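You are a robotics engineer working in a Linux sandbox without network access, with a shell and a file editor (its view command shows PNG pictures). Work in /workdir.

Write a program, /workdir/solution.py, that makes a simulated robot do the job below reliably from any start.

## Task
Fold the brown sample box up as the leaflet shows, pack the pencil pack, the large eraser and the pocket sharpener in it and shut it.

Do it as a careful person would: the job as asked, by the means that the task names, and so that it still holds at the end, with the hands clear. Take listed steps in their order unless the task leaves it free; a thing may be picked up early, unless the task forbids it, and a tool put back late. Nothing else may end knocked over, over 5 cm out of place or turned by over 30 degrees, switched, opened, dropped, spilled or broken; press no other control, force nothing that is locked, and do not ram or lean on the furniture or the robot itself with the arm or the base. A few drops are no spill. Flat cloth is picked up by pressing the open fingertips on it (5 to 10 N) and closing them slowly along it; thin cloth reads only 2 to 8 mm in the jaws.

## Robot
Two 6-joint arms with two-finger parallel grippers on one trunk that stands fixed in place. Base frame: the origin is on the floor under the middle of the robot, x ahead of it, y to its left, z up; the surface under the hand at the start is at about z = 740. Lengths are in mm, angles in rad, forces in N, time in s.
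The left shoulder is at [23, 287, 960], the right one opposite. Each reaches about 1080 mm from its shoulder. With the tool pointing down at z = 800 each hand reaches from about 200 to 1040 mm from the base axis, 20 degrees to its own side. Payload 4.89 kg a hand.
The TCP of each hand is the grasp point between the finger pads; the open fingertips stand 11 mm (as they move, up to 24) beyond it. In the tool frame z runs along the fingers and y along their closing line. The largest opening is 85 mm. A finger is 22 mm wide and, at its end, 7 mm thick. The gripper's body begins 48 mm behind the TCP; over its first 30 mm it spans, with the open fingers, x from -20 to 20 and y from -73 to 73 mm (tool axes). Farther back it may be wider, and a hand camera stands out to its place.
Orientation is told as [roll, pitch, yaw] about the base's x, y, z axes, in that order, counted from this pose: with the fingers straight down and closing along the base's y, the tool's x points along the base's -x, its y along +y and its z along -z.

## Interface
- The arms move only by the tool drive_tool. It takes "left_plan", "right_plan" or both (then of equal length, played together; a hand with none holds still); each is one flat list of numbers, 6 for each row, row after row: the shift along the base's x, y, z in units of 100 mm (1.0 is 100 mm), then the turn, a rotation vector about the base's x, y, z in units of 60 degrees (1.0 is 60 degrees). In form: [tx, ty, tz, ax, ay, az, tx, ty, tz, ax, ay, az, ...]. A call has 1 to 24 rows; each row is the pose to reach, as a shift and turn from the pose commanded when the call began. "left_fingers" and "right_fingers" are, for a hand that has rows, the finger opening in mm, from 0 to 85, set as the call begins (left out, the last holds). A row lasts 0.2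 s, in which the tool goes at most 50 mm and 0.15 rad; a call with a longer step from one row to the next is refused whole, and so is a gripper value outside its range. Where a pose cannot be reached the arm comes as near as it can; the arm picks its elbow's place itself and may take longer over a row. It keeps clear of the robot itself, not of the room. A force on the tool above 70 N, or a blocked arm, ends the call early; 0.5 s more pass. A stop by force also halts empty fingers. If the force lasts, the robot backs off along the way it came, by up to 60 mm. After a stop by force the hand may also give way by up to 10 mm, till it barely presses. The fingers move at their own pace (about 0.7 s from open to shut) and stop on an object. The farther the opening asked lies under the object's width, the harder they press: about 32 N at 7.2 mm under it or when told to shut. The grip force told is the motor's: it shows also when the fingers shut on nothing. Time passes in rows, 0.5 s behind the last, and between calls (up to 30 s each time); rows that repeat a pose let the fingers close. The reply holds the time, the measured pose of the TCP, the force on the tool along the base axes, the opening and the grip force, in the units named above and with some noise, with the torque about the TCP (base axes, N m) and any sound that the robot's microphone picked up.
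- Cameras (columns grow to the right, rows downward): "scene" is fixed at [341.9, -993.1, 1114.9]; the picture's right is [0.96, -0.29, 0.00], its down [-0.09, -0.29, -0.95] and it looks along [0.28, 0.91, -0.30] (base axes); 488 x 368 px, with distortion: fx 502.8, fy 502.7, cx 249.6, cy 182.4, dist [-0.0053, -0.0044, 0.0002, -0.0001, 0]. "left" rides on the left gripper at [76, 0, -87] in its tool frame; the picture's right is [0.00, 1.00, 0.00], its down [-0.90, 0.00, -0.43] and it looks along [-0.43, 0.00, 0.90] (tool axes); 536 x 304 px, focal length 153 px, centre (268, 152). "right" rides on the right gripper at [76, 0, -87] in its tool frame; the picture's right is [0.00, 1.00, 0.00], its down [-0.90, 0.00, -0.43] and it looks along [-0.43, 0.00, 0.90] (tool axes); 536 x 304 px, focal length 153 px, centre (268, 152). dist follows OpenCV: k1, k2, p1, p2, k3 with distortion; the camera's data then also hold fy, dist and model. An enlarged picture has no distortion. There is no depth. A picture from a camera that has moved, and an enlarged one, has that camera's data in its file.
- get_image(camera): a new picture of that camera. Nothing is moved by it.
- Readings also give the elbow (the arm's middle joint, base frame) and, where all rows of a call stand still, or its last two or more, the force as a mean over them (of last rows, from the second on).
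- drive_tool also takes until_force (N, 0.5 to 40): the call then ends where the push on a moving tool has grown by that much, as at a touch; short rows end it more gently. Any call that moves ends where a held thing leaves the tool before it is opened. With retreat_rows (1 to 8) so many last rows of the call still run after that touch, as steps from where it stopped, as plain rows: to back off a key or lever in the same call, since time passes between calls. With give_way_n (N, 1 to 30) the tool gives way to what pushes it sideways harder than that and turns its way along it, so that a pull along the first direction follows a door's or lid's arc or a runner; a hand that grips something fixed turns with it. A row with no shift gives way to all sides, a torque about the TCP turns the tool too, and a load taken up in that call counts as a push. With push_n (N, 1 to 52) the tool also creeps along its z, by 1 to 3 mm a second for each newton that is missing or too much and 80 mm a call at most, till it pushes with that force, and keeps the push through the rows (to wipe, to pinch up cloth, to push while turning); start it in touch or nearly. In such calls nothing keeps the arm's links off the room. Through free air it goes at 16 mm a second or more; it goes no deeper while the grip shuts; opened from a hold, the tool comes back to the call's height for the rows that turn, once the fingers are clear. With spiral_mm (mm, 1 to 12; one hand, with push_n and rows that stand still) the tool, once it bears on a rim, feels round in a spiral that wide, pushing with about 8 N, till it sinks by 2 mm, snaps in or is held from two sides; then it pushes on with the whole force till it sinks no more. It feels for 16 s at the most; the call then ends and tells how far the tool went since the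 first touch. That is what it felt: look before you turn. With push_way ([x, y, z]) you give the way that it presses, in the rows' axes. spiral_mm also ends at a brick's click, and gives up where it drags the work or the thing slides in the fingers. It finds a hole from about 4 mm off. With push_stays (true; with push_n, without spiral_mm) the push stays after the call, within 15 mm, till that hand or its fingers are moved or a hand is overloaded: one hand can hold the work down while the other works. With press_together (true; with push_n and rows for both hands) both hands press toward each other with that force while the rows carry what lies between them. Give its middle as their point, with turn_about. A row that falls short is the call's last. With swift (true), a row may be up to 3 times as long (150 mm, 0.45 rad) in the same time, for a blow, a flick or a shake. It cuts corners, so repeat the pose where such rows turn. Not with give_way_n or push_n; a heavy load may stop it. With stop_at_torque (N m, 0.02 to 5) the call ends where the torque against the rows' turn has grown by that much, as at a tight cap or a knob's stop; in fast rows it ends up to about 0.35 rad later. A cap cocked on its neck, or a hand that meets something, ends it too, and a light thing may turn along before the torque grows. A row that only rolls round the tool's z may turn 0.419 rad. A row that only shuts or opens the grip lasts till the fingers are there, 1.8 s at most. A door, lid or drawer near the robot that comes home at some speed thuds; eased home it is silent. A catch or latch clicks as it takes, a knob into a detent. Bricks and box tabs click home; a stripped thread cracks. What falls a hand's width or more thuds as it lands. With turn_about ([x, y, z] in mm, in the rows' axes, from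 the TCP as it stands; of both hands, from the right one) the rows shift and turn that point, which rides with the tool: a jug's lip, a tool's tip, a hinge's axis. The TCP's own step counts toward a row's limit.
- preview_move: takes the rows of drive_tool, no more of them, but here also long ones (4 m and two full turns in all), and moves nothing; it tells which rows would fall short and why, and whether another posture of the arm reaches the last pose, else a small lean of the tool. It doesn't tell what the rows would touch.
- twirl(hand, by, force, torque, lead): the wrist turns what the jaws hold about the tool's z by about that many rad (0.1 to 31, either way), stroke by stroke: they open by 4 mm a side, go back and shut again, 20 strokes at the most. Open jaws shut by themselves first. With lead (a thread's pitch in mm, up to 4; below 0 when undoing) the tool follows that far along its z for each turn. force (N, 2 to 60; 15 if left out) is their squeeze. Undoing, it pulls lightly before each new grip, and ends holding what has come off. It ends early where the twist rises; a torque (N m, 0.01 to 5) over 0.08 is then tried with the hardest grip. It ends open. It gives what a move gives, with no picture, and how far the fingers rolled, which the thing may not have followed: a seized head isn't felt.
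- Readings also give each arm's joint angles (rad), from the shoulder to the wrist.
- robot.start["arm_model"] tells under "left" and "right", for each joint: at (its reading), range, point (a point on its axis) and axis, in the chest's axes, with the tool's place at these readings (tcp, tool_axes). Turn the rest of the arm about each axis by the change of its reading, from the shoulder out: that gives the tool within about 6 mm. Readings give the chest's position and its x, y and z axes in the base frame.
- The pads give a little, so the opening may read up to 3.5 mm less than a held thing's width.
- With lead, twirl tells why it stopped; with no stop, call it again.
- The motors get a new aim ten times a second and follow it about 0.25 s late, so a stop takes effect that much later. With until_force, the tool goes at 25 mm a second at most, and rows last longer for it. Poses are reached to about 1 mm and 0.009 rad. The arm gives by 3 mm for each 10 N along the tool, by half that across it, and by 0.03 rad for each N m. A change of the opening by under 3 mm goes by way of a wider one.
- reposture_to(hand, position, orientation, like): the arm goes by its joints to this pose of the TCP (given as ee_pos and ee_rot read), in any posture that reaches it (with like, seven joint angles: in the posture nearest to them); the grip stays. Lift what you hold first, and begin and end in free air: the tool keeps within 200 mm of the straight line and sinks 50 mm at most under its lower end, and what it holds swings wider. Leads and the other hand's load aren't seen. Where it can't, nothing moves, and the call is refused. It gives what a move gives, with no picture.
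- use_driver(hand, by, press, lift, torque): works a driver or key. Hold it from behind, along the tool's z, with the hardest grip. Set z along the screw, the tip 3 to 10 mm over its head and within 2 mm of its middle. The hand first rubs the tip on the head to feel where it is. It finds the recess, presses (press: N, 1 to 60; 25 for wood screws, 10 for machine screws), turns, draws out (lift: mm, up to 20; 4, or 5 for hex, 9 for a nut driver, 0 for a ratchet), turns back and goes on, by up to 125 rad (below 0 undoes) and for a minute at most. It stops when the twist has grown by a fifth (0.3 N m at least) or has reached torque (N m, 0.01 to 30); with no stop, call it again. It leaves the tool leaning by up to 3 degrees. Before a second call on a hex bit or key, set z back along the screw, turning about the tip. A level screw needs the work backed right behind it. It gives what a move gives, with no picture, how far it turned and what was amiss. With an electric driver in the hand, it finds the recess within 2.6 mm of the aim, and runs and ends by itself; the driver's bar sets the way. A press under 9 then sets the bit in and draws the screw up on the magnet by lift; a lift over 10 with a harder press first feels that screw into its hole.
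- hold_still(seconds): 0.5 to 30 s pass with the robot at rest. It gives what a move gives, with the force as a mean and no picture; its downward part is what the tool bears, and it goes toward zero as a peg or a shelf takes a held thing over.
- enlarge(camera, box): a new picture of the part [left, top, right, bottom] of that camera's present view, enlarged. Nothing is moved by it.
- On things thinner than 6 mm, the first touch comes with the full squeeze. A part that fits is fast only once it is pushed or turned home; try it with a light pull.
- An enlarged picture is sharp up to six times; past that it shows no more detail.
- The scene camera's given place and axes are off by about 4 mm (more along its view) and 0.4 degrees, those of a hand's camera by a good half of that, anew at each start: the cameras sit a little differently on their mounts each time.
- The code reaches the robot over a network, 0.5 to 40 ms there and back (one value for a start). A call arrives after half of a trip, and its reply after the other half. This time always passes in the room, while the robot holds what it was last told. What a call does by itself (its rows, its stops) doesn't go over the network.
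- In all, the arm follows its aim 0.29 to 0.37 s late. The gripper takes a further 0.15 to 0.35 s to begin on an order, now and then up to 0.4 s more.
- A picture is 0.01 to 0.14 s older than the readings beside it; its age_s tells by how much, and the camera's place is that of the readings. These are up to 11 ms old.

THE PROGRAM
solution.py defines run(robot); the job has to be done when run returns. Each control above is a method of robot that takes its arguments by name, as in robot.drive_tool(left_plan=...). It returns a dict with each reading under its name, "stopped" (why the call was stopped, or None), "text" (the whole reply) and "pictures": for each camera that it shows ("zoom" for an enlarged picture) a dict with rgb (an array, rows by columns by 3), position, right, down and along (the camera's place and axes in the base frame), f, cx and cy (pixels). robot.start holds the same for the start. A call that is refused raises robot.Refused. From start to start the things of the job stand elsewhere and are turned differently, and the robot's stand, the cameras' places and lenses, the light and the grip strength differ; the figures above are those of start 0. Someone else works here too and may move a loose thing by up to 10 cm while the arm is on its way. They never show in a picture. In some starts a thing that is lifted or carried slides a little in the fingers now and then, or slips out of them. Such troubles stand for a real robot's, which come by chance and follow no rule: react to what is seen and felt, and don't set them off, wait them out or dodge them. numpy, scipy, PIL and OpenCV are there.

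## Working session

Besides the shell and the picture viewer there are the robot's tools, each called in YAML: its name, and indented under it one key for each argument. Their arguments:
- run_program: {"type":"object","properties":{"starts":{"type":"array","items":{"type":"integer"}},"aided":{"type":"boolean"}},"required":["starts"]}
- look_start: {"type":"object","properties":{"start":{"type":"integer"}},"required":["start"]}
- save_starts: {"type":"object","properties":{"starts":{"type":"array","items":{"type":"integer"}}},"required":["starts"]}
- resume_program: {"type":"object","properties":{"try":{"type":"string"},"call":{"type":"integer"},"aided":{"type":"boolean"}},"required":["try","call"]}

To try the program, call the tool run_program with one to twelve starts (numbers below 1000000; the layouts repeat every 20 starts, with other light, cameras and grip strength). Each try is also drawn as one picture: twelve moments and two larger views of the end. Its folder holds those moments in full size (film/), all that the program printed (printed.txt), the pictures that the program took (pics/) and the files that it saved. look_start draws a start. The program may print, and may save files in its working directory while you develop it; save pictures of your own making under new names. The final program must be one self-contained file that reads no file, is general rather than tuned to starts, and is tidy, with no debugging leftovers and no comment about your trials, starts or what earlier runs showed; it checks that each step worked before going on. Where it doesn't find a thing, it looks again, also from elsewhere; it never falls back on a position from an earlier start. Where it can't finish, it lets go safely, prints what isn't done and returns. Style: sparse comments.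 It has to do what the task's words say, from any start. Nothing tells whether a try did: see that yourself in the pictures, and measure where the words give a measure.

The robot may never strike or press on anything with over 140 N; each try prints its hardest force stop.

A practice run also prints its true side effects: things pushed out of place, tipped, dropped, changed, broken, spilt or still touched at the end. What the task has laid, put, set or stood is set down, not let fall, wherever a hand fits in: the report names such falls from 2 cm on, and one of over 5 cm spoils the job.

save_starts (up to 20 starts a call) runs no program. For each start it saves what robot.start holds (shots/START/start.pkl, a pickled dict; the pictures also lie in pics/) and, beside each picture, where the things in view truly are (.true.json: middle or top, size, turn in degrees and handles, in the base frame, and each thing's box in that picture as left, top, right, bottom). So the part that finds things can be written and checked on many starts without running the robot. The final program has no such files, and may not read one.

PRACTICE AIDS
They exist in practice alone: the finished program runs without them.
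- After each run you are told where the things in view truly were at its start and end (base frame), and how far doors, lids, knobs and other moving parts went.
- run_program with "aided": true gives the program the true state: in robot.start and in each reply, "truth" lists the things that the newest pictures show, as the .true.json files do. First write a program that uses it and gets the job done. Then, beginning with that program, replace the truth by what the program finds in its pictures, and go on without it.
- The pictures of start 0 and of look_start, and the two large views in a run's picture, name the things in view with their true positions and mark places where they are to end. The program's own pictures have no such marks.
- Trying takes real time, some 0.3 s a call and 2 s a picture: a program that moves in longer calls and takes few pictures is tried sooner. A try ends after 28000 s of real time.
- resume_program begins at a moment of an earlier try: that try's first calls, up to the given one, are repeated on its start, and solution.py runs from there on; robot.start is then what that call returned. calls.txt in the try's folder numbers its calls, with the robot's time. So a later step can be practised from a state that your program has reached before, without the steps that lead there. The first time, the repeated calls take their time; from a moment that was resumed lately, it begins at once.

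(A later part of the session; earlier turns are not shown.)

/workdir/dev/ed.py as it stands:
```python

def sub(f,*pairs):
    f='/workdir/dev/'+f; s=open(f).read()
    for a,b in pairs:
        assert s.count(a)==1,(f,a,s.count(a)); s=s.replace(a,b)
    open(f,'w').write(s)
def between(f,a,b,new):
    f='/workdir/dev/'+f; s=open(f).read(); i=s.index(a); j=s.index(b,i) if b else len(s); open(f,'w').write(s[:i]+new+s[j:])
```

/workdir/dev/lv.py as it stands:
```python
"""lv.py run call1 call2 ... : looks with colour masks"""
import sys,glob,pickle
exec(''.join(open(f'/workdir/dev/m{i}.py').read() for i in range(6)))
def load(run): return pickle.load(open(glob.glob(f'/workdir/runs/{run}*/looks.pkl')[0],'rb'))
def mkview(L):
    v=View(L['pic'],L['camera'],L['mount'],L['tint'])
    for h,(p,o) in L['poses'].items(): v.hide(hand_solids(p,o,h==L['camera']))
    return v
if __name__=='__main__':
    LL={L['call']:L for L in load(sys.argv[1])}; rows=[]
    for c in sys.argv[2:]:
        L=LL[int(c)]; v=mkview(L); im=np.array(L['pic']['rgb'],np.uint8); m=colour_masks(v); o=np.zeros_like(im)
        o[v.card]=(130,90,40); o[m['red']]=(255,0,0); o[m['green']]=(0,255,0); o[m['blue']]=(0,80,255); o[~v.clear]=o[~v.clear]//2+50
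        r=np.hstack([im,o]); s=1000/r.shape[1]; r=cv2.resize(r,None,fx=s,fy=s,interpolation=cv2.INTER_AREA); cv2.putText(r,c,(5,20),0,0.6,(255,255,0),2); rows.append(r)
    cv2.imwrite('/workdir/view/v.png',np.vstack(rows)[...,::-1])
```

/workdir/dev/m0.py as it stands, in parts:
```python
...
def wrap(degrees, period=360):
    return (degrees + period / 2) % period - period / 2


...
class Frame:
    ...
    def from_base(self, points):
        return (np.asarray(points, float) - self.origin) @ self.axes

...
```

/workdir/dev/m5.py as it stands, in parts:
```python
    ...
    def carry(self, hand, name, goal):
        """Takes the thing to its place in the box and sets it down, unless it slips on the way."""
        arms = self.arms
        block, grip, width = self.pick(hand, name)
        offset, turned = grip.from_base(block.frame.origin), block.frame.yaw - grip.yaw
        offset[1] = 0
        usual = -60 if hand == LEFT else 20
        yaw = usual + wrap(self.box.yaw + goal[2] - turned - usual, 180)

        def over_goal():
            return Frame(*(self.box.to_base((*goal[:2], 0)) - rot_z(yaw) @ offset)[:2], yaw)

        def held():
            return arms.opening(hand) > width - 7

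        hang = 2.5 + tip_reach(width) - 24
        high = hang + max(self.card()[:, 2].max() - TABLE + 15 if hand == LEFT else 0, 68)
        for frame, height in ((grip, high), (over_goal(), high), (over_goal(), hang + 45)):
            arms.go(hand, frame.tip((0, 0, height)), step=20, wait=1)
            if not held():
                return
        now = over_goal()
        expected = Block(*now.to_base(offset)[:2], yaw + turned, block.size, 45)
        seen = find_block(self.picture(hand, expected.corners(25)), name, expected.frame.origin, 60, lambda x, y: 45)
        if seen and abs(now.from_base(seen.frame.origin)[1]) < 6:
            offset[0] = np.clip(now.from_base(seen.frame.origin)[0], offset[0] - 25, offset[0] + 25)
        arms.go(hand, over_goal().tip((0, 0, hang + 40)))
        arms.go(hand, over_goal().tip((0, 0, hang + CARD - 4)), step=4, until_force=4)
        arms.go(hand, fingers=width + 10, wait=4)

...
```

View /workdir/runs/045_start5/film.png

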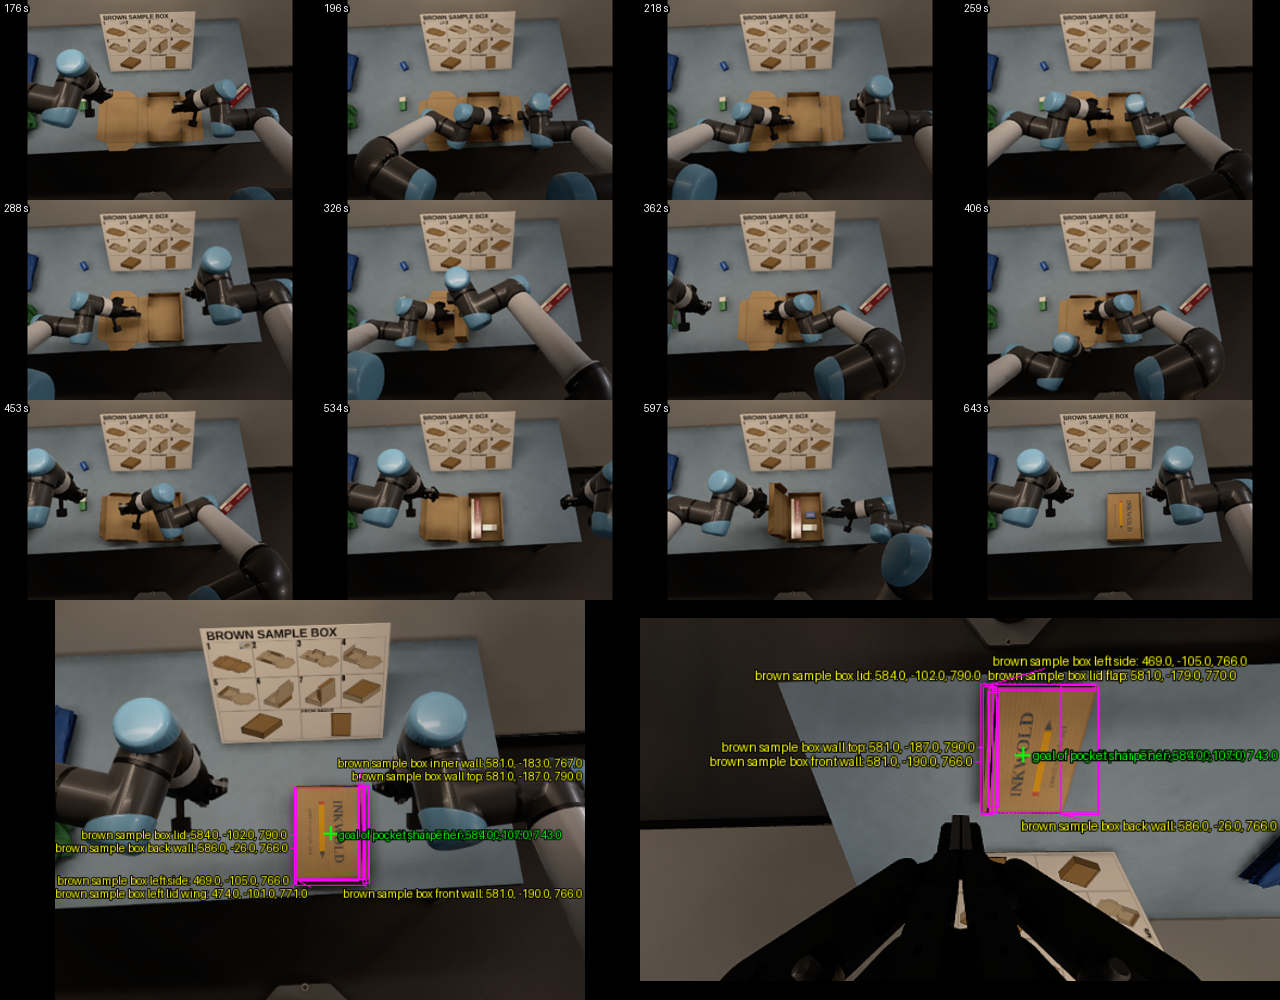

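```bash
cd /workdir/dev; python3 - <<'E'
from ed import sub
sub('m5.py',("""        if seen and abs(now.from_base(seen.frame.origin)[1]) < 6:
""","""        if seen and abs(now.from_base(seen.frame.origin)[1]) < 6 and abs(wrap(seen.frame.yaw - yaw - turned, 180)) < 15:
"""))
E
cat > S <<'E'
#!/bin/bash
# summary of a run: S 046
for d in /workdir/runs/$1*; do echo "## $(basename $d) $(grep -c . $d/log.txt) lines; $(grep -E '^FAIL' $d/log.txt | cut -c1-100)"; grep -E '^END' $d/log.txt | cut -c1-150
python3 - $d/log.txt <<'P'
import sys,re
step='';M={};N={}
for l in open(sys.argv[1]):
    if l.startswith('==='): step=l.split()[2]
    if l.startswith('#'):
        N[step]=N.get(step,0)+1
        for m in re.finditer(r'F\(([-\d]+),([-\d]+),([-\d]+)\)',l): M[step]=max(M.get(step,0),sum(int(x)**2 for x in m.groups())**.5)
print('  calls/maxF',' '.join(f'{k}:{N[k]}/{M.get(k,0):.0f}' for k in N))
P
done
E
chmod +x S; cd ..; dev/B
```

```text
(no output)
```

run_program:
  starts: [6,4,7,0]
  aided: true

```text
start 6: the simulator could not run this start; take another

start 4: the simulator could not run this start; take another

start 7: the simulator could not run this start; take another

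start 0: the simulator could not run this start; take another
```

```bash
cd /workdir; dev/S 046
```

```text
## 046_start0 282 lines; 
  calls/maxF 1:3/1 2:35/36 3:31/33 4:66/34 5:33/29 6:51/35
## 046_start4 280 lines; 
  calls/maxF 1:3/1 2:36/35 3:32/33 4:70/32 5:34/28 6:47/36
## 046_start6 273 lines; 
  calls/maxF 1:3/1 2:33/34 3:32/33 4:64/34 5:32/29 6:50/34
## 046_start7 274 lines; 
  calls/maxF 1:4/1 2:34/37 3:32/35 4:70/34 5:35/26 6:45/33
```

```bash
cd /workdir; for d in runs/046*; do ls -la --time-style=full-iso $d | awk '{print $5,$7,$9}' | tr '\n' ';' | cut -c1-600; echo; tail -2 $d/log.txt | cut -c1-170; cat $d/printed.txt 2>/dev/null | tail -3; done; free -m; df -h /workdir /tmp | cat; du -sh runs; nproc
```

```text
  ;4096 00:50:43.903422428 .;4096 00:39:38.223399485 ..;20480 00:50:43.911594192 .link;26867 00:50:43.909025070 log.txt;11337493 00:50:43.895422427 looks.pkl;4096 00:50:43.324002695 pics;0 00:39:39.328953351 printed.txt;61163 00:39:38.233451731 solution.py;3554 00:39:41.114308470 state1.pkl;4336 00:39:50.539921811 state2.pkl;4570 00:41:17.793881681 state3.pkl;4564 00:43:10.837951227 state4.pkl;4568 00:45:27.697979310 state5.pkl;4594 00:46:46.567375478 state6.pkl;4678 00:50:43.909025070 state7.pkl;

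   look left B-0.3,-0.2,+0.6 bw=12 fw=89 iw=94 lfe=90 llw=90 lf=55 rfe=90 rlw=90 rs=89 wt=86
=== step 7 pack ('pencil pack',) call 252
  ;4096 00:46:54.103414508 .;4096 00:39:38.223399485 ..;20480 00:50:57.520781754 .link;26787 00:50:57.511422897 log.txt;8872471 00:46:54.103414508 looks.pkl;4096 00:49:33.855812803 pics;0 00:39:38.316623322 printed.txt;61163 00:39:37.181425102 solution.py;3554 00:39:40.073763051 state1.pkl;4336 00:39:50.420386448 state2.pkl;4570 00:41:25.676933608 state3.pkl;4564 00:43:20.832533633 state4.pkl;4568 00:45:36.008074037 state5.pkl;4594 00:46:54.105742042 state6.pkl;

#252 t452 overfold:771<fold_flap:961  L(0.6,315.3,88.7)F(1,0,-0) r(0.6,190.7,4.5)F(-0,-1,32) B+0.9,-1.9,+0.4/13 lf=56 
#253 t456 to_lookout:640<look:646  L(0.6,329.9,269.5)F(-1,1,0) r(0.6,190.7,4.5)F(-0,-1,33) B+0.9,-1.9,+0.4/13 
  ;4096 00:50:57.595422899 .;4096 00:39:38.223399485 ..;20480 00:50:57.605167920 .link;26120 00:50:57.597213743 log.txt;11337615 00:50:57.587422899 looks.pkl;4096 00:50:57.041350952 pics;0 00:39:37.675399466 printed.txt;61163 00:39:36.628335200 solution.py;3554 00:39:39.674407374 state1.pkl;4336 00:39:50.067175946 state2.pkl;4570 00:41:17.183996135 state3.pkl;4564 00:43:12.168881126 state4.pkl;4568 00:45:26.673723086 state5.pkl;4594 00:46:44.491298247 state6.pkl;4678 00:50:57.597213743 state7.pkl;

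   look left B-1.4,+0.1,+0.4 bw=12 fw=89 iw=93 lfe=90 llw=89 ls=89 lf=57 rfe=90 rlw=89 wt=86
=== step 7 pack ('pencil pack',) call 247
  ;4096 00:47:03.735414840 .;4096 00:39:38.223399485 ..;20480 00:50:52.313513105 .link;26267 00:50:52.307422717 log.txt;8872641 00:47:03.723414839 looks.pkl;4096 00:49:54.271005851 pics;0 00:39:38.884261816 printed.txt;61163 00:39:37.795172286 solution.py;3554 00:39:40.737485163 state1.pkl;4336 00:39:51.517207079 state2.pkl;4570 00:41:19.652211316 state3.pkl;4564 00:43:15.593830624 state4.pkl;4568 00:45:38.480929597 state5.pkl;4594 00:47:03.738123388 state6.pkl;

#249 t454 raise_edge:756<fold_flap:960  L(0.1,334.0,2.6)F(0,-0,-0) r(-0.3,190.8,4.5)F(-2,-1,32) B-1.5,-1.0,+0.2/12 lf=24 
#250 t458 overfold:769<fold_flap:961  L(-0.1,289.4,27.5)F(-1,5,1) r(-0.2,190.8,4.5)F(-0,-1,32) B-1.5,-1.0,+0.2/12 lf=99 
               total        used        free      shared  buff/cache   available
Mem:            3984         250        3791          13         132        3734
Swap:              0           0           0
Filesystem      Size  Used Avail Use% Mounted on
/dev/vda        252G  1.7G   80G   3% /
/dev/vda        252G  1.7G   80G   3% /
299M	runs
2
```

```bash
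cd /workdir; dmesg 2>/dev/null | tail -5; uptime; ps aux --sort=-rss | head -5 | cut -c1-150; ls -la --time-style=full-iso runs/046_start0/.link | tail -4
```

```text
 00:52:08 up  1:22,  0 users,  load average: 0.06, 0.11, 0.09
USER       PID %CPU %MEM    VSZ   RSS TTY      STAT START   TIME COMMAND
root         1  0.4  0.3  67512 13252 ?        S<Ll Dec21   0:22 /process_api --firecracker-init --addr 0.0.0.0:2024 --max-ws-buffer-size 32768 --bloc
agent      682  0.0  0.1   6136  5152 ?        Ss   Dec21   0:00 bash /dev/fd/3
agent     2328  0.0  0.1   7112  4220 ?        R    00:52   0:00 ps aux --sort=-rss
-rw-r--r-- 1 agent agent   159 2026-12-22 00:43:29.159599211 +0000 call98
-rw-r--r-- 1 agent agent   317 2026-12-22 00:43:30.674328509 +0000 call99
-rw-r--r-- 1 agent agent     5 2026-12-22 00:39:39.328953351 +0000 pid
-rw-r--r-- 1 agent agent     0 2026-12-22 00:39:40.971399580 +0000 up
```

run_program:
  starts: [26,24,27,20]
  aided: true

```text
start 26: the program ran to its end; ended at 485 s after 289 calls; force stops 1, the hardest at 70 N; side effects: none; picture: runs/047_start26/film.png
truly, at the start (base frame, mm): brown sample box middle [465.0, 18.0, 741.0], turned -13.0 degrees; pencil pack middle [594.0, -262.0, 748.0], turned 8.0 degrees; brown sample box inside top [465.0, 19.0, 743.0], turned -13.0 degrees; large eraser middle [379.0, 391.0, 748.0], turned 76.0 degrees; pocket sharpener middle [645.0, 411.0, 749.0], turned -29.0 degrees; brown sample box lid flap middle [533.0, 312.0, 741.0], turned to 0.0 degrees (shut 90.0, open 0.0); brown sample box right front ear middle [575.0, -118.0, 741.0], turned to -0.0 degrees (shut 90.0, open 0.0); brown sample box lid middle [512.0, 218.0, 741.0], turned to 0.0 degrees (shut 90.0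, open 0.0); brown sample box right lid wing middle [637.0, 193.0, 741.0], turned to 0.0 degrees (shut 90.0, open 0.0); brown sample box inner wall middle [429.0, -138.0, 741.0], turned to -0.0 degrees (shut 90.0, open 0.0); brown sample box wall top middle [435.0, -112.0, 741.0], turned to -0.0 degrees (shut 90.0, open 0.0); brown sample box front wall middle [441.0, -86.0, 741.0], turned to -0.0 degrees (shut 90.0, open 0.0); brown sample box right side middle [600.0, -14.0, 741.0], turned to 0.0 degrees (shut 90.0, open 0.0); brown sample box left lid wing middle [388.0, 250.0, 741.0], turned to 0.0 degrees (shut 90.0, open 0.0); leaflet middle [819.0, 142.0, 873.0], turned -86.0 degrees; brown sample box back wall middle [489.0, 121.0, 741.0], turned to -0.0 degrees (shut 90.0, open 0.0)
truly, at the end (base frame, mm): brown sample box middle [523.0, -9.0, 763.0], turned -21.0 degrees; pencil pack middle [594.0, -262.0, 748.0], turned 8.0 degrees; brown sample box inside top [524.0, -7.0, 764.0], turned -21.0 degrees; large eraser middle [379.0, 391.0, 748.0], turned 76.0 degrees; pocket sharpener middle [645.0, 411.0, 749.0], turned -29.0 degrees; brown sample box left back ear middle [470.0, 99.0, 766.0], turned to 89.9 degrees (shut 90.0, open 0.0); brown sample box left lid wing middle [476.0, 230.0, 743.0], turned to 1.3 degrees (shut 90.0, open 0.0); brown sample box lid middle [594.0, 182.0, 742.0], turned to -0.7 degrees (shut 90.0, open 0.0); brown sample box back wall middle [559.0, 88.0, 742.0], turned to 16.0 degrees (shut 90.0, open 0.0); brown sample box left side middle [418.0, 37.0, 786.0], turned to 89.0 degrees (shut 90.0, open 0.0); brown sample box lid flap middle [628.0, 272.0, 743.0], turned to 0.1 degrees (shut 90.0, open 0.0); brown sample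 box right back ear middle [634.0, 37.0, 766.0], turned to 90.3 degrees (shut 90.0, open 0.0); brown sample box right lid wing middle [698.0, 147.0, 761.0], turned to 90.8 degrees (shut 90.0, open 0.0); brown sample box wall top middle [501.0, -68.0, 830.0], turned to 86.9 degrees (shut 90.0, open 0.0); brown sample box left front ear middle [419.0, -44.0, 807.0], turned to 89.6 degrees (shut 90.0, open 0.0); brown sample box inner wall middle [500.0, -70.0, 806.0], turned to 92.2 degrees (shut 90.0, open 0.0)
truly, parts that move: brown sample box lid flap turns from 90 (shut) to 0 (open) degrees: 0 at the start, 0 to 0.2 on the way, 0.1 at the end; brown sample box right front ear turns from 90 (shut) to 0 (open) degrees: -0 at the start, -23 to 158.6 on the way, 89.6 at the end; brown sample box lid turns from 90 (shut) to 0 (open) degrees: 0 at the start, -0.7 to 1.3 on the way, -0.7 at the end; brown sample box right lid wing turns from 90 (shut) to 0 (open) degrees: 0 at the start, 0 to 154.8 on the way, 90.8 at the end; brown sample box inner wall turns from 90 (shut) to 0 (open) degrees: -0 at the start, -0.2 to 124.8 on the way, 92.2 at the end; brown sample box wall top turns from 90 (shut) to 0 (open) degrees: -0 at the start, -0 to 89.5 on the way, 86.9 at the end; brown sample box front wall turns from 90 (shut) to 0 (open) degrees: -0 at the start, -0.3 to 90.7 on the way, 89.4 at the end; brown sample box right side turns from 90 (shut) to 0 (open) degrees: 0 at the start, 0 to 144.5 on the way, 89 at the end
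Stopped: a panel keeps slipping off the fingers. Not done: folding the lid's wings and flap; packing the pencil pack; packing the eraser; packing the sharpener; shutting the lid

start 24: the program ran to its end; ended at 673 s after 375 calls; force stops 0; side effects: none; picture: runs/047_start24/film.png
truly, at the start (base frame, mm): brown sample box middle [650.0, -115.0, 741.0], turned 36.0 degrees; pencil pack middle [646.0, -436.0, 748.0], turned -131.0 degrees; brown sample box inside top [649.0, -113.0, 743.0], turned 36.0 degrees; large eraser middle [559.0, 291.0, 748.0], turned -149.0 degrees; pocket sharpener middle [851.0, 256.0, 749.0], turned -124.0 degrees; brown sample box inner wall middle [744.0, -244.0, 741.0], turned to -0.0 degrees (shut 90.0, open 0.0); brown sample box wall top middle [728.0, -222.0, 741.0], turned to -0.0 degrees (shut 90.0, open 0.0); brown sample box left front ear middle [601.0, -283.0, 741.0], turned to -0.0 degrees (shut 90.0, open 0.0); brown sample box front wall middle [712.0, -200.0, 741.0], turned to -0.0 degrees (shut 90.0, open 0.0); brown sample box left side middle [538.0, -196.0, 741.0], turned to 0.0 degrees (shut 90.0, open 0.0); brown sample box right lid wing middle [631.0, 130.0, 741.0], turned to 0.0 degrees (shut 90.0, open 0.0); brown sample box right front ear middle [825.0, -121.0, 741.0], turned to -0.0 degrees (shut 90.0, open 0.0); leaflet middle [978.0, -137.0, 873.0], turned -85.0 degrees; brown sample box lid flap middle [473.0, 130.0, 741.0], turned to 0.0 degrees (shut 90.0, open 0.0); brown sample box right back ear middle [700.0, 52.0, 741.0], turned to 0.0 degrees (shut 90.0, open 0.0); brown sample box lid middle [529.0, 52.0, 741.0], turned to -0.0 degrees (shut 90.0, open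 0.0)
truly, at the end (base frame, mm): brown sample box middle [654.0, -118.0, 741.0], turned 35.0 degrees; pencil pack middle [631.0, -83.0, 751.0], turned -146.0 degrees; brown sample box inside top [653.0, -116.0, 743.0], turned 35.0 degrees; large eraser middle [624.0, -164.0, 751.0], turned 125.0 degrees; pocket sharpener middle [677.0, -126.0, 752.0], turned 125.0 degrees; brown sample box wall top middle [699.0, -182.0, 790.0], turned to 87.8 degrees (shut 90.0, open 0.0); brown sample box lid flap middle [694.0, -176.0, 769.0], turned to 87.2 degrees (shut 90.0, open 0.0); brown sample box front wall middle [701.0, -185.0, 766.0], turned to 89.5 degrees (shut 90.0, open 0.0); brown sample box inner wall middle [697.0, -179.0, 766.0], turned to 92.5 degrees (shut 90.0, open 0.0); brown sample box lid middle [650.0, -113.0, 789.0], turned to 91.5 degrees (shut 90.0, open 0.0); brown sample box left front ear middle [629.0, -231.0, 766.0], turned to 89.6 degrees (shut 90.0, open 0.0); brown sample box right front ear middle [768.0, -133.0, 766.0], turned to 89.6 degrees (shut 90.0, open 0.0); brown sample box back wall middle [607.0, -50.0, 766.0], turned to 88.6 degrees (shut 90.0, open 0.0); brown sample box left lid wing middle [562.0, -178.0, 771.0], turned to 88.9 degrees (shut 90.0, open 0.0); brown sample box right lid wing middle [742.0, -53.0, 771.0], turned to 90.2 degrees (shut 90.0, open 0.0); brown sample box left side middle [560.0, -183.0, 766.0], turned to 89.2 degrees (shut 90.0, open 0.0)
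truly, parts that move: brown sample box inner wall turns from 90 (shut) to 0 (open) degrees: -0 at the start, -0 to 123.8 on the way, 92.5 at the end; brown sample box wall top turns from 90 (shut) to 0 (open) degrees: -0 at the start, -0 to 88 on the way, 87.8 at the end; brown sample box left front ear turns from 90 (shut) to 0 (open) degrees: -0 at the start, -15 to 155.2 on the way, 89.6 at the end; brown sample box front wall turns from 90 (shut) to 0 (open) degrees: -0 at the start, -0.3 to 90.7 on the way, 89.5 at the end; brown sample box left side turns from 90 (shut) to 0 (open) degrees: 0 at the start, 0 to 141.7 on the way, 89.2 at the end; brown sample box right lid wing turns from 90 (shut) to 0 (open) degrees: 0 at the start, 0 to 153.9 on the way, 90.2 at the end; brown sample box right front ear turns from 90 (shut) to 0 (open) degrees: -0 at the start, -22.1 to 156.7 on the way, 89.6 at the end; brown sample box lid flap turns from 90 (shut) to 0 (open) degrees: 0 at the start, 0 to 102.6 on the way, 87.2 at the end

start 27: the program ran to its end; ended at 661 s after 364 calls; force stops 0; side effects: none; picture: runs/047_start27/film.png
truly, at the start (base frame, mm): brown sample box middle [725.0, -123.0, 741.0], turned 5.0 degrees; pencil pack middle [653.0, -441.0, 748.0], turned 50.0 degrees; brown sample box inside top [725.0, -121.0, 743.0], turned 5.0 degrees; large eraser middle [688.0, 312.0, 748.0], turned -36.0 degrees; pocket sharpener middle [793.0, 320.0, 749.0], turned -4.0 degrees; brown sample box lid flap middle [699.0, 179.0, 741.0], turned to 0.0 degrees (shut 90.0, open 0.0); brown sample box left front ear middle [597.0, -242.0, 741.0], turned to -0.0 degrees (shut 90.0, open 0.0); brown sample box wall top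 middle [737.0, -255.0, 741.0], turned to -0.0 degrees (shut 90.0, open 0.0); brown sample box inner wall middle [740.0, -282.0, 741.0], turned to -0.0 degrees (shut 90.0, open 0.0); brown sample box front wall middle [735.0, -228.0, 741.0], turned to -0.0 degrees (shut 90.0, open 0.0); brown sample box left lid wing middle [579.0, 75.0, 741.0], turned to 0.0 degrees (shut 90.0, open 0.0); brown sample box lid middle [707.0, 83.0, 741.0], turned to 0.0 degrees (shut 90.0, open 0.0); brown sample box left side middle [588.0, -135.0, 741.0], turned to 0.0 degrees (shut 90.0, open 0.0); brown sample box right lid wing middle [834.0, 97.0, 741.0], turned to 0.0 degrees (shut 90.0, open 0.0); brown sample box back wall middle [716.0, -17.0, 741.0], turned to -0.0 degrees (shut 90.0, open 0.0); brown sample box left back ear middle [579.0, -30.0, 741.0], turned to 0.0 degrees (shut 90.0, open 0.0)
truly, at the end (base frame, mm): brown sample box middle [727.0, -126.0, 741.0], turned 5.0 degrees; pencil pack middle [723.0, -84.0, 751.0], turned 4.0 degrees; brown sample box inside top [726.0, -125.0, 743.0], turned 5.0 degrees; large eraser middle [677.0, -146.0, 751.0], turned -85.0 degrees; pocket sharpener middle [742.0, -147.0, 752.0], turned -85.0 degrees; brown sample box wall top middle [733.0, -205.0, 790.0], turned to 85.3 degrees (shut 90.0, open 0.0); brown sample box lid flap middle [732.0, -197.0, 770.0], turned to 87.2 degrees (shut 90.0, open 0.0); brown sample box front wall middle [733.0, -208.0, 766.0], turned to 89.5 degrees (shut 90.0, open 0.0); brown sample box inner wall middle [733.0, -201.0, 767.0], turned to 94.9 degrees (shut 90.0, open 0.0); brown sample box lid middle [726.0, -120.0, 789.0], turned to 91.5 degrees (shut 90.0, open 0.0); brown sample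 box right front ear middle [818.0, -198.0, 766.0], turned to 89.6 degrees (shut 90.0, open 0.0); brown sample box left front ear middle [648.0, -211.0, 766.0], turned to 89.6 degrees (shut 90.0, open 0.0); brown sample box back wall middle [720.0, -44.0, 766.0], turned to 88.5 degrees (shut 90.0, open 0.0); brown sample box right lid wing middle [836.0, -114.0, 771.0], turned to 87.9 degrees (shut 90.0, open 0.0); brown sample box left lid wing middle [617.0, -132.0, 771.0], turned to 90.1 degrees (shut 90.0, open 0.0); brown sample box right side middle [841.0, -117.0, 766.0], turned to 89.2 degrees (shut 90.0, open 0.0)
truly, parts that move: brown sample box lid flap turns from 90 (shut) to 0 (open) degrees: 0 at the start, 0 to 101.6 on the way, 87.2 at the end; brown sample box left front ear turns from 90 (shut) to 0 (open) degrees: -0 at the start, -20.3 to 154.9 on the way, 89.6 at the end; brown sample box wall top turns from 90 (shut) to 0 (open) degrees: -0 at the start, -0 to 85.6 on the way, 85.3 at the end; brown sample box inner wall turns from 90 (shut) to 0 (open) degrees: -0 at the start, -0 to 124.2 on the way, 94.9 at the end; brown sample box front wall turns from 90 (shut) to 0 (open) degrees: -0 at the start, -0.3 to 90.7 on the way, 89.5 at the end; brown sample box left lid wing turns from 90 (shut) to 0 (open) degrees: 0 at the start, 0 to 153.5 on the way, 90.1 at the end; brown sample box lid turns from 90 (shut) to 0 (open) degrees: 0 at the start, -0.6 to 91.5 on the way, 91.5 at the end; brown sample box left side turns from 90 (shut) to 0 (open) degrees: 0 at the start, 0 to 143.4 on the way, 89.2 at the end

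start 20: the program ran to its end; ended at 655 s after 355 calls; force stops 0; side effects: none; picture: runs/047_start20/film.png
truly, at the start (base frame, mm): brown sample box middle [554.0, -138.0, 741.0], turned -26.0 degrees; pencil pack middle [634.0, -451.0, 748.0], turned 51.0 degrees; brown sample box inside top [555.0, -137.0, 743.0], turned -26.0 degrees; large eraser middle [681.0, 202.0, 748.0], turned 160.0 degrees; pocket sharpener middle [596.0, 320.0, 749.0], turned -20.0 degrees; brown sample box inner wall middle [484.0, -282.0, 741.0], turned to -0.0 degrees (shut 90.0, open 0.0); brown sample box wall top middle [496.0, -258.0, 741.0], turned to -0.0 degrees (shut 90.0, open 0.0); brown sample box front wall middle [508.0, -233.0, 741.0], turned to -0.0 degrees (shut 90.0, open 0.0); brown sample box right front ear middle [631.0, -295.0, 741.0], turned to -0.0 degrees (shut 90.0, open 0.0); brown sample box left lid wing middle [531.0, 106.0, 741.0], turned to 0.0 degrees (shut 90.0, open 0.0); brown sample box right side middle [679.0, -199.0, 741.0], turned to 0.0 degrees (shut 90.0, open 0.0); brown sample box left front ear middle [383.0, -175.0, 741.0], turned to -0.0 degrees (shut 90.0, open 0.0); brown sample box lid flap middle [686.0, 134.0, 741.0], turned to 0.0 degrees (shut 90.0, open 0.0); brown sample box left back ear middle [476.0, 17.0, 741.0], turned to 0.0 degrees (shut 90.0, open 0.0); brown sample box lid middle [644.0, 47.0, 741.0], turned to 0.0 degrees (shut 90.0, open 0.0); brown sample box left side middle [430.0, -78.0, 741.0], turned to 0.0 degrees (shut 90.0, open 0.0)
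truly, at the end (base frame, mm): brown sample box middle [557.0, -143.0, 741.0], turned -26.0 degrees; pencil pack middle [578.0, -98.0, 751.0], turned -29.0 degrees; brown sample box inside top [558.0, -141.0, 743.0], turned -26.0 degrees; large eraser middle [500.0, -137.0, 751.0], turned -116.0 degrees; pocket sharpener middle [558.0, -170.0, 752.0], turned -116.0 degrees; brown sample box wall top middle [523.0, -213.0, 790.0], turned to 86.3 degrees (shut 90.0, open 0.0); brown sample box lid flap middle [526.0, -206.0, 770.0], turned to 86.3 degrees (shut 90.0, open 0.0); brown sample box front wall middle [521.0, -216.0, 766.0], turned to 89.5 degrees (shut 90.0, open 0.0); brown sample box inner wall middle [524.0, -210.0, 766.0], turned to 94.0 degrees (shut 90.0, open 0.0); brown sample box lid middle [560.0, -137.0, 789.0], turned to 92.2 degrees (shut 90.0, open 0.0); brown sample box left front ear middle [446.0, -176.0, 766.0], turned to 89.6 degrees (shut 90.0, open 0.0); brown sample box right front ear middle [599.0, -250.0, 766.0], turned to 89.6 degrees (shut 90.0, open 0.0); brown sample box back wall middle [593.0, -68.0, 766.0], turned to 87.9 degrees (shut 90.0, open 0.0); brown sample box left lid wing middle [460.0, -92.0, 771.0], turned to 90.5 degrees (shut 90.0, open 0.0); brown sample box right lid wing middle [657.0, -187.0, 771.0], turned to 89.1 degrees (shut 90.0, open 0.0); brown sample box left side middle [454.0, -93.0, 766.0], turned to 89.2 degrees (shut 90.0, open 0.0)
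truly, parts that move: brown sample box inner wall turns from 90 (shut) to 0 (open) degrees: -0 at the start, -0.2 to 126.6 on the way, 94 at the end; brown sample box wall top turns from 90 (shut) to 0 (open) degrees: -0 at the start, -0 to 86.5 on the way, 86.3 at the end; brown sample box front wall turns from 90 (shut) to 0 (open) degrees: -0 at the start, -0.3 to 90.7 on the way, 89.5 at the end; brown sample box right front ear turns from 90 (shut) to 0 (open) degrees: -0 at the start, -26.3 to 158 on the way, 89.6 at the end; brown sample box left lid wing turns from 90 (shut) to 0 (open) degrees: 0 at the start, 0 to 154.2 on the way, 90.5 at the end; brown sample box right side turns from 90 (shut) to 0 (open) degrees: 0 at the start, 0 to 145.6 on the way, 89.2 at the end; brown sample box left front ear turns from 90 (shut) to 0 (open) degrees: -0 at the start, -21.6 to 158.3 on the way, 89.6 at the end; brown sample box lid flap turns from 90 (shut) to 0 (open) degrees: 0 at the start, 0 to 101.2 on the way, 86.3 at the end
```

```bash
cd /workdir; dev/S 047
```

```text
## 047_start20 389 lines; 
END B+1.2,-1.3,+0.5 bw=88 fw=90 iw=94 lfe=90 llw=90 ls=89 lid=92 lf=86 rfe=90 rlw=89 wt=86
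  calls/maxF 1:3/1 2:34/33 3:31/31 4:68/32 5:33/29 6:49/34 7:17/2 8:17/3 9:17/2 10:34/27
## 047_start24 412 lines; 
END B-0.1,-0.6,+0.4 bw=89 fw=90 iw=92 lfe=90 llw=89 ls=89 lid=92 lf=87 rfe=90 rlw=90 wt=88
  calls/maxF 1:3/1 2:37/32 3:33/30 4:72/36 5:33/28 6:51/31 7:22/2 8:17/1 9:17/2 10:36/27
## 047_start26 333 lines; FAIL Stuck('a panel keeps slipping off the fingers')
END B+0.3,-1.2,-0.3/15 bw=16 iw=92 lbe=90 lfe=90 llw=1 ls=89 rbe=90 rlw=91 wt=87
  calls/maxF 1:3/1 2:33/34 3:32/34 4:73/33 5:32/29 6:83/34
## 047_start27 397 lines; 
END B-0.6,-0.5,+0.4 bw=88 fw=90 iw=95 lfe=90 llw=90 lid=92 lf=87 rfe=90 rlw=88 rs=89 wt=85
  calls/maxF 1:3/1 2:35/34 3:32/31 4:71/33 5:34/28 6:50/33 7:17/2 8:17/1 9:17/1 10:35/27
```

```bash
cd /workdir; f=runs/047_start26/log.txt; grep STOP $f | grep -v 'pin:' | cut -c1-250; sed -n '/=== step 6/,$p' $f | sed -n '/seen (.wing., 1/,$p' | sed 's/<fold[a-z_]*:[0-9]*//'| cut -c1-150 | head -34
```

```text
#228 t406 raise_edge:747<fold:953 STOP L(-160.9,210.3,-0.1)F(0,0,2) B-1.2,-0.5,-0.2/12 stops so far: 1, the hardest at 70 N stopped in row 4 (left hand): the force on the too
   seen ('wing', 1) [90, 100]
#224 t400 fold:952  L(-109.2,288.2,149.6)F(0,0,-0) r(-0.3,192.5,4.6)F(-2,-2,34) B-1.2,-0.5,-0.2/12 
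#225 t402 arrive:524<raise_edge:738  L(-150.9,210.7,29.8)F(-0,-1,-0) r(-0.3,192.5,4.6)F(-2,-2,32) B-1.2,-0.5,-0.2/12 
#226 t404 raise_edge:739  L(-163.2,209.9,6.9)F(-0,0,0) r(-0.3,192.5,4.6)F(-2,-2,32) B-1.2,-0.5,-0.2/12 
#227 t405 raise_edge:740  L(-163.3,210.4,-0.2)F(-1,0,4) r(-0.2,192.5,4.6)F(-0,-1,32) B-1.2,-0.5,-0.2/12 
#228 t406 raise_edge:747 STOP L(-160.9,210.3,-0.1)F(0,0,2) B-1.2,-0.5,-0.2/12 stops so far: 1, the hardest at 70 N stopped in row 4 (left hand): the f
#229 t407 press:540<raise_edge:748  L(-159.6,210.4,-0.1)F(-2,1,1) r(0.3,192.5,5.4)F(1,1,4) B-0.3,-0.3,-0.2/12 stops so far: 1, the hardest at 70 N 
#230 t408 press:540<raise_edge:748  L(-156.5,210.3,0.1)F(-4,0,2) B+1.9,-1.0,-0.2/13 stops so far: 1, the hardest at 70 N 
#231 t409 press:540<raise_edge:748  L(-154.5,210.4,0.2)F(-4,1,0) r(0.7,192.3,5.3)F(2,0,3) B+3.9,-0.8,-0.2/13 bw=13 stops so far: 1, the hardest at 70 
#232 t410 press:540<raise_edge:748  L(-151.3,210.3,0.2)F(-4,0,1) B+6.0,-1.6,-1.2/14 stops so far: 1, the hardest at 70 N 
#233 t411 press:540<raise_edge:748  L(-149.0,210.2,0.3)F(-3,1,1) r(0.6,192.2,5.3)F(2,0,4) B+7.2,-2.3,-1.2/14 stops so far: 1, the hardest at 70 N 
#234 t412 press:540<raise_edge:748  L(-146.3,210.0,0.2)F(-5,0,2) r(0.6,192.2,5.3)F(2,0,3) B+10.1,-1.9,-1.2/14 bw=14 stops so far: 1, the hardest at 70
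#235 t413 press:540<raise_edge:748  L(-144.4,209.5,0.2)F(-4,-1,2) r(0.6,192.3,5.3)F(2,-1,3) B+12.3,-2.4,-1.2/14 stops so far: 1, the hardest at 70 N 
#236 t414 press:540<raise_edge:748  L(-141.9,210.0,0.2)F(-4,-1,1) r(0.6,192.3,5.3)F(2,0,3) B+13.3,-2.2,-1.2/15 stops so far: 1, the hardest at 70 N 
#237 t415 press:540<raise_edge:748  L(-139.9,210.2,0.4)F(-4,1,1) r(0.5,192.3,5.3)F(1,-0,3) B+14.4,-3.2,-1.2/15 stops so far: 1, the hardest at 70 N 
#238 t417 raise_edge:758  L(-141.6,210.6,8.9)F(-0,-0,-0) r(0.5,192.3,5.3)F(2,-0,3) B+14.4,-3.2,-1.2/15 llw=1 stops so far: 1, the hardest at 70 N 
#239 t420 to_lookout:640<look:646  L(-1.1,328.8,272.2)F(-0,0,-0) r(0.3,192.3,5.3)F(1,1,3) B+14.4,-3.2,-1.2/15 stops so far: 1, the hardest at 70 N 
   fit #240 share 0.97 moved 15.4,-1.7,-1.5 back:14 wing1:91
   look left B-0.9,-1.5,+0.4/15 bw=15 iw=92 lbe=90 llw=1 ls=89 rbe=90 rlw=91 rs=89 wt=87
#241 t423 arrive:524<raise_edge:738  L(-150.8,211.2,31.1)F(-1,-0,0) r(-20.2,193.5,5.3)F(-0,0,3) B-0.9,-1.5,+0.4/15 stops so far: 1, the hardest at 70 
#242 t425 raise_edge:739  L(-163.7,209.8,6.9)F(-0,-1,1) r(-20.2,193.6,5.3)F(0,-1,4) B-0.9,-1.5,+0.4/15 stops so far: 1, the hardest at 70 N 
#243 t426 raise_edge:740  L(-164.1,209.7,-0.2)F(-1,-0,2) r(-20.3,193.6,5.3)F(-0,0,4) B-0.9,-1.5,+0.4/15 stops so far: 1, the hardest at 70 N 
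#244 t427 raise_edge:747  L(-159.7,209.5,-0.1)F(-1,0,4) r(-20.3,193.5,5.3)F(1,-1,3) B+0.0,-1.3,-0.6/15 llw=0 stops so far: 1, the hardest at 70 N 
#245 t428 press:540<raise_edge:748  L(-158.4,209.5,-0.2)F(-6,1,4) r(-20.0,193.6,5.3)F(2,-1,4) B+1.0,-1.0,-0.6/15 stops so far: 1, the hardest at 70 N 
#246 t429 press:540<raise_edge:748  L(-155.9,209.6,0.0)F(-6,1,4) r(-20.0,193.5,5.3)F(2,0,3) B+2.2,-1.8,-0.6/15 stops so far: 1, the hardest at 70 N 
#247 t430 press:540<raise_edge:748  L(-153.9,209.2,-0.2)F(-6,0,5) r(-20.0,193.5,5.3)F(2,0,3) B+4.1,-1.3,-0.6/15 stops so far: 1, the hardest at 70 N 
#248 t432 press:540<raise_edge:748  L(-150.7,209.7,-0.2)F(-6,1,7) r(-20.2,193.5,5.3)F(1,-1,3) B+6.3,-1.7,-0.6/15 stops so far: 1, the hardest at 70 N 
#249 t433 press:540<raise_edge:748  L(-148.4,209.8,-0.3)F(-7,0,5) r(-20.1,193.4,5.3)F(0,-0,4) B+7.5,-2.4,-0.6/16 stops so far: 1, the hardest at 70 N 
#250 t434 press:540<raise_edge:748  L(-146.2,209.9,-0.2)F(-6,2,5) r(-20.1,193.5,5.3)F(1,-0,3) B+9.4,-2.0,-1.6/16 stops so far: 1, the hardest at 70 N 
#251 t435 press:540<raise_edge:748  L(-143.5,209.5,-0.1)F(-6,2,5) r(-20.1,193.5,5.3)F(1,-0,4) B+11.6,-2.7,-1.6/16 stops so far: 1, the hardest at 70 N
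#252 t436 press:540<raise_edge:748  L(-141.2,209.4,-0.1)F(-6,0,4) B+13.8,-3.2,-1.6/16 stops so far: 1, the hardest at 70 N 
#253 t437 press:540<raise_edge:748  L(-138.1,209.6,0.0)F(-5,0,5) r(-20.1,193.5,5.3)F(2,-0,3) B+16.0,-3.7,-1.6/16 stops so far: 1, the hardest at 70 N 
#254 t438 raise_edge:758  L(-140.2,209.8,7.6)F(0,-1,0) r(-20.1,193.5,5.3)F(2,0,3) B+16.0,-3.7,-1.6/16 llw=1 stops so far: 1, the hardest at 70 N 
#255 t441 to_lookout:640<look:646  L(-0.9,329.6,267.1)F(-1,1,-1) r(-20.2,193.5,5.3)F(1,-1,4) B+16.0,-3.7,-1.6/16 stops so far: 1, the hardest at 70 N 
```

```bash
cd /workdir; grep -B2 'hardest' runs/043_start6/log.txt | head -4 | cut -c1-260; grep -m1 'hardest' runs/047_start26/log.txt | cut -c100-400; grep -c hardest runs/046*/log.txt; grep -m1 -B2 hardest runs/046_start6/log.txt | cut -c1-200;  python3 dev/lv.py 047_start26 3 223
```

```text
#160 t276 press:540<lock_tabs:896  L(95.6,-73.3,14.1)F(5,0,34) B-0.4,-29.5,+0.9 rs=80 
#161 t277 press:540<lock_tabs:896  L(98.6,-73.0,13.2)F(8,1,38) B-0.4,-29.5,+0.9 rs=76 
#162 t278 press:540<lock_tabs:896 STOP L(96.0,-72.1,8.1)F(-2,2,5) B-1.4,-29.8,+0.9 rs=70 stops so far: 1, the hardest at 70 N stopped in row 2 (left hand): the force on the too
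#163 t279 press:540<lock_tabs:896  L(96.1,-72.0,8.0)F(-3,-2,10) B-0.4,-29.5,+0.9 stops so far: 1, the hardest at 70 N 
: 1, the hardest at 70 N stopped in row 4 (left hand): the force on the too
runs/046_start0/log.txt:0
runs/046_start4/log.txt:0
runs/046_start6/log.txt:0
runs/046_start7/log.txt:0
```

View /workdir/view/v.png

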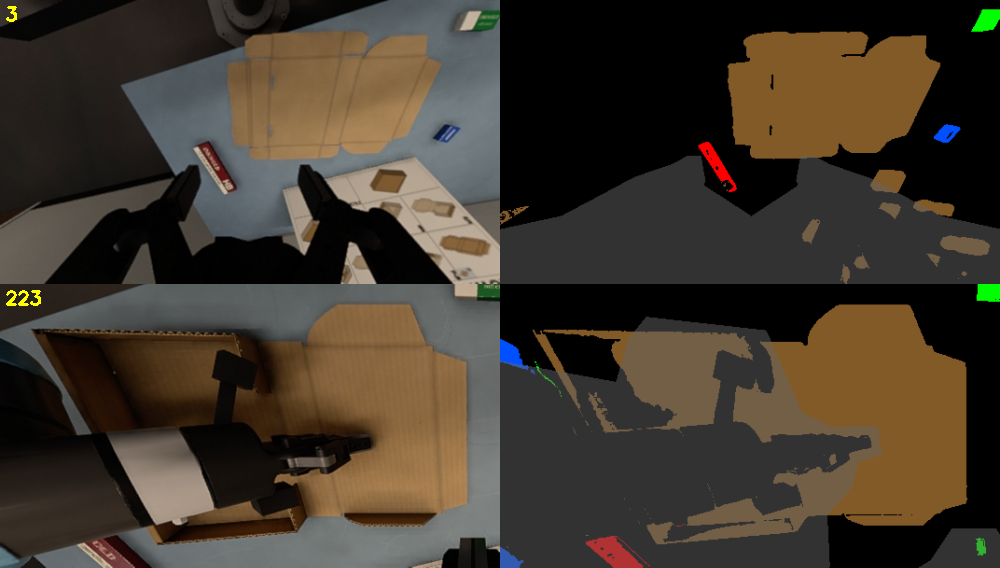

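```bash
cd /workdir; sed -n '/=== step 7/,/=== step 8/p' runs/047_start24/log.txt | sed 's/ B[-+][0-9.,+-]*//'| cut -c1-130 | head -16; for s in 20 24 27; do grep -A16 'arrive.*lock_tabs' runs/047_start$s/log.txt | sed 's/ B[-+][0-9.,+-]*//; s/press:540<//' | cut -c1-130 | awk 'NR==1||/click|wt=/'; done; grep -h block runs/047_start2[07]/log.txt | grep -v scene | tail -28 | cut -c1-100
```

```text
=== step 7 pack ('pencil pack',) call 262
#263 t473 park:634<pack:1081  L(-40.0,381.7,269.3)F(1,-1,-0) 
#264 t476 arrive:524<pick:1022  R(-188.6,-259.6,136.3)F(-0,-0,0) 
   block pencil pack right ('-186.9,-258.8', 48, (195, 47, 17), 0) err 0.2,0.5,8.0 0
#266 t478 arrive:524<pick:1027  R(-187.6,-258.4,126.2)F(0,-1,0)w60.6 
#267 t480 pick:1028<carry:1048  R(-187.8,-258.4,69.5)F(-1,0,-1)w60.6 
   block pencil pack right ('-187.1,-258.1', 48, (195, 47, 17), 0) err 0.3,-0.3,8.0 0
#269 t484 pick:1034<carry:1048 STOP R(-186.3,-258.6,11.4)F(1,0,1)w60.6 
#270 t487 pick:1042<carry:1048  R(-187.4,-259.4,136.5)F(0,0,0)w60.6 
#271 t488 arrive:524<pick:1022  R(-186.2,-259.7,134.4)F(-0,0,-1) 
   block pencil pack right ('-262.5,-221.5', 51, (195, 47, 17), 0) err 0.7,0.3,8.0 0
#273 t490 arrive:524<pick:1027  R(-260.8,-220.6,125.1)F(0,-0,0)w60.8 
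#274 t493 pick:1028<carry:1048  R(-263.0,-221.4,70.3)F(0,1,0)w60.8 
   block pencil pack right ('-262.3,-221.1', 51, (195, 47, 17), 0) err 0.4,-0.0,8.0 0
#276 t497 pick:1034<carry:1048  R(-262.7,-221.1,-0.8)F(0,1,0)w60.8 
#277 t499 pick:1036<carry:1048  R(-262.8,-221.1,-0.7)F(-1,-1,2)w46.6 
#141 t262 arrive:524<lock_tabs:893  L(87.1,-80.4,68.3)F(0,0,0) r(-24.8,-65.8,3.5)F(-2,-2,23) 
#147 t269 lock_tabs:897  L(84.8,-78.4,52.9)F(-2,3,19) r(-24.7,-65.8,3.5)F(1,-2,22) iw=119 wt=60 
#148 t270 lock_tabs:897  L(84.9,-78.2,51.6)F(-2,2,23) r(-24.7,-65.8,3.5)F(0,-2,21) iw=107 ls=88 wt=73 
#149 t271 lock_tabs:897  L(85.0,-78.1,50.9)F(-4,1,26) r(-24.7,-65.7,3.5)F(1,-2,22) iw=100 wt=80 heard: click, click 
#152 t274 lock_tabs:904<fold_front:877  l(85.2,-77.0,49.8)F(-3,2,31) R(-25.0,-61.3,6.1)F(0,0,-0) iw=94 wt=85 
#148 t270 arrive:524<lock_tabs:893  L(85.8,-75.7,68.0)F(-1,0,-0) r(-24.4,-64.5,3.4)F(-3,4,20) 
#153 t276 lock_tabs:897  L(84.8,-76.7,52.4)F(-1,0,12) r(-24.3,-64.7,3.4)F(-3,3,20) wt=60 
#156 t279 lock_tabs:897  L(84.6,-76.7,52.0)F(-1,2,25) r(-24.2,-64.6,3.3)F(-1,2,19) iw=117 wt=62 
#157 t280 lock_tabs:897  L(84.8,-76.8,51.4)F(-1,3,30) r(-24.2,-64.6,3.3)F(-1,2,19) iw=113 wt=67 
#158 t281 lock_tabs:897  L(84.8,-76.5,50.6)F(-2,4,32) r(-24.2,-64.6,3.3)F(-2,2,18) iw=107 wt=74 
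#159 t282 lock_tabs:897  L(85.0,-76.1,49.7)F(-2,4,36) r(-24.2,-64.6,3.3)F(0,1,18) iw=100 wt=80 heard: click, click 
#161 t284 lock_tabs:904<fold_front:877  l(84.9,-76.2,49.2)F(0,2,34) R(-25.3,-59.2,7.6)F(-0,-1,0) iw=93 ls=89 rs=89 wt=86 
#162 t286 lock_tabs:905<fold_front:877  L(84.9,20.2,114.6)F(-0,0,-0) iw=92 wt=87 
#145 t269 arrive:524<lock_tabs:893  L(84.5,-77.7,67.4)F(0,1,0) r(-24.7,-64.9,3.3)F(-3,5,18) 
#151 t275 lock_tabs:897  L(85.2,-78.1,52.7)F(-4,3,18) r(-24.5,-65.1,3.2)F(-3,3,18) iw=119 wt=60 
#152 t276 lock_tabs:897  L(85.4,-77.2,51.9)F(-3,1,21) r(-24.5,-65.1,3.2)F(-3,4,18) iw=117 wt=63 
#153 t277 lock_tabs:897  L(85.4,-77.3,51.5)F(-3,3,25) r(-24.5,-65.1,3.2)F(-2,4,17) iw=113 ls=88 rs=88 wt=67 
#154 t278 lock_tabs:897  L(85.2,-76.6,50.5)F(-1,2,28) r(-24.4,-65.2,3.2)F(-2,3,17) iw=106 wt=74 
#155 t279 lock_tabs:897  L(85.5,-76.5,49.8)F(-2,4,31) r(-24.4,-65.2,3.2)F(-2,3,17) iw=100 wt=80 heard: click, click 
#157 t282 lock_tabs:904<fold_front:877  l(85.6,-76.1,48.9)F(-2,2,33) R(-25.7,-61.4,6.9)F(-1,0,0) iw=96 wt=83 
   block sharpener left ('-161.7,429.2', 156, (48, 32, 18), 0) err 2.5,-0.3,9.0 4
   block pencil pack right ('206.7,-244.2', 51, (195, 47, 17), 0) err 0.4,-1.6,8.0 0
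   block pencil pack right ('206.8,-243.6', 51, (195, 47, 17), 0) err -0.2,-1.7,8.0 0
   block pencil pack right ('-1.1,45.0', 154, (195, 47, 17), 45) err -0.5,2.3,54.0 -0
   block pencil pack right ('-1.5,43.7', 153, (195, 47, 17), 3) err -0.9,1.0,11.0 0
   block eraser left ('-38.9,358.5', 160, (68, 17, 31), 0) err 1.4,-3.1,8.0 -0
   block eraser left ('-40.9,361.7', 161, (68, 31, 17), 0) err -0.2,0.3,8.0 -1
   block eraser left None [500.0, -137.0, 792.0]
   block eraser left ('-54.7,-26.0', 62, (68, 17, 31), 3) err 3.0,-0.8,11.0 2
   block sharpener left ('-169.2,430.8', 160, (48, 32, 18), 0) err -1.2,-0.4,9.0 0
   block sharpener left ('-169.3,430.1', 158, (48, 32, 18), 0) err -1.3,-1.1,9.0 2
   block sharpener left ('17.4,-21.6', 134, (48, 32, 18), 45) err 2.9,2.6,55.0 -70
   block sharpener left ('13.9,-25.2', 64, (48, 32, 18), 3) err 0.3,-0.8,12.0 0
   block pencil pack left ('-101.6,-311.3', 50, (195, 47, 17), 0) err 1.3,0.9,8.0 -0
   block eraser left ('2.9,437.2', 145, (68, 31, 17), 0) err 0.8,1.0,8.0 -1
   block sharpener left ('108.2,434.3', -4, (48, 32, 18), 0) err -1.4,1.0,9.0 0
   block pencil pack right ('-98.9,-309.0', 50, (195, 47, 17), 0) err -0.1,0.0,8.0 0
   block pencil pack right ('-98.8,-309.1', 50, (195, 47, 17), 0) err -0.2,0.2,8.0 0
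   block pencil pack right None [723.0, -83.0, 794.0]
   block pencil pack right ('1.6,42.4', 4, (195, 47, 17), 3) err -1.9,-0.4,11.0 -0
   block eraser left ('-2.3,439.2', 144, (68, 31, 17), 0) err 0.4,-0.4,8.0 0
   block eraser left ('-2.6,439.1', 144, (68, 31, 17), 0) err 0.2,-0.6,8.0 0
   block eraser left ('-52.7,-28.5', 97, (68, 31, 17), 45) err 7.8,-0.7,54.0 -2
   block eraser left ('-52.7,-14.6', 96, (68, 31, 17), 3) err -0.2,-0.9,11.0 -0
   block sharpener left ('102.0,437.8', -4, (48, 32, 18), 0) err -0.1,0.5,9.0 0
   block sharpener left ('102.2,438.0', -4, (48, 32, 18), 0) err -0.2,0.4,9.0 -0
   block sharpener left ('16.7,-22.2', 148, (48, 32, 18), 45) err 2.2,1.3,54.0 -54
   block sharpener left ('12.8,-24.0', 96, (48, 32, 18), 3) err 2.1,-0.4,12.0 -0
```

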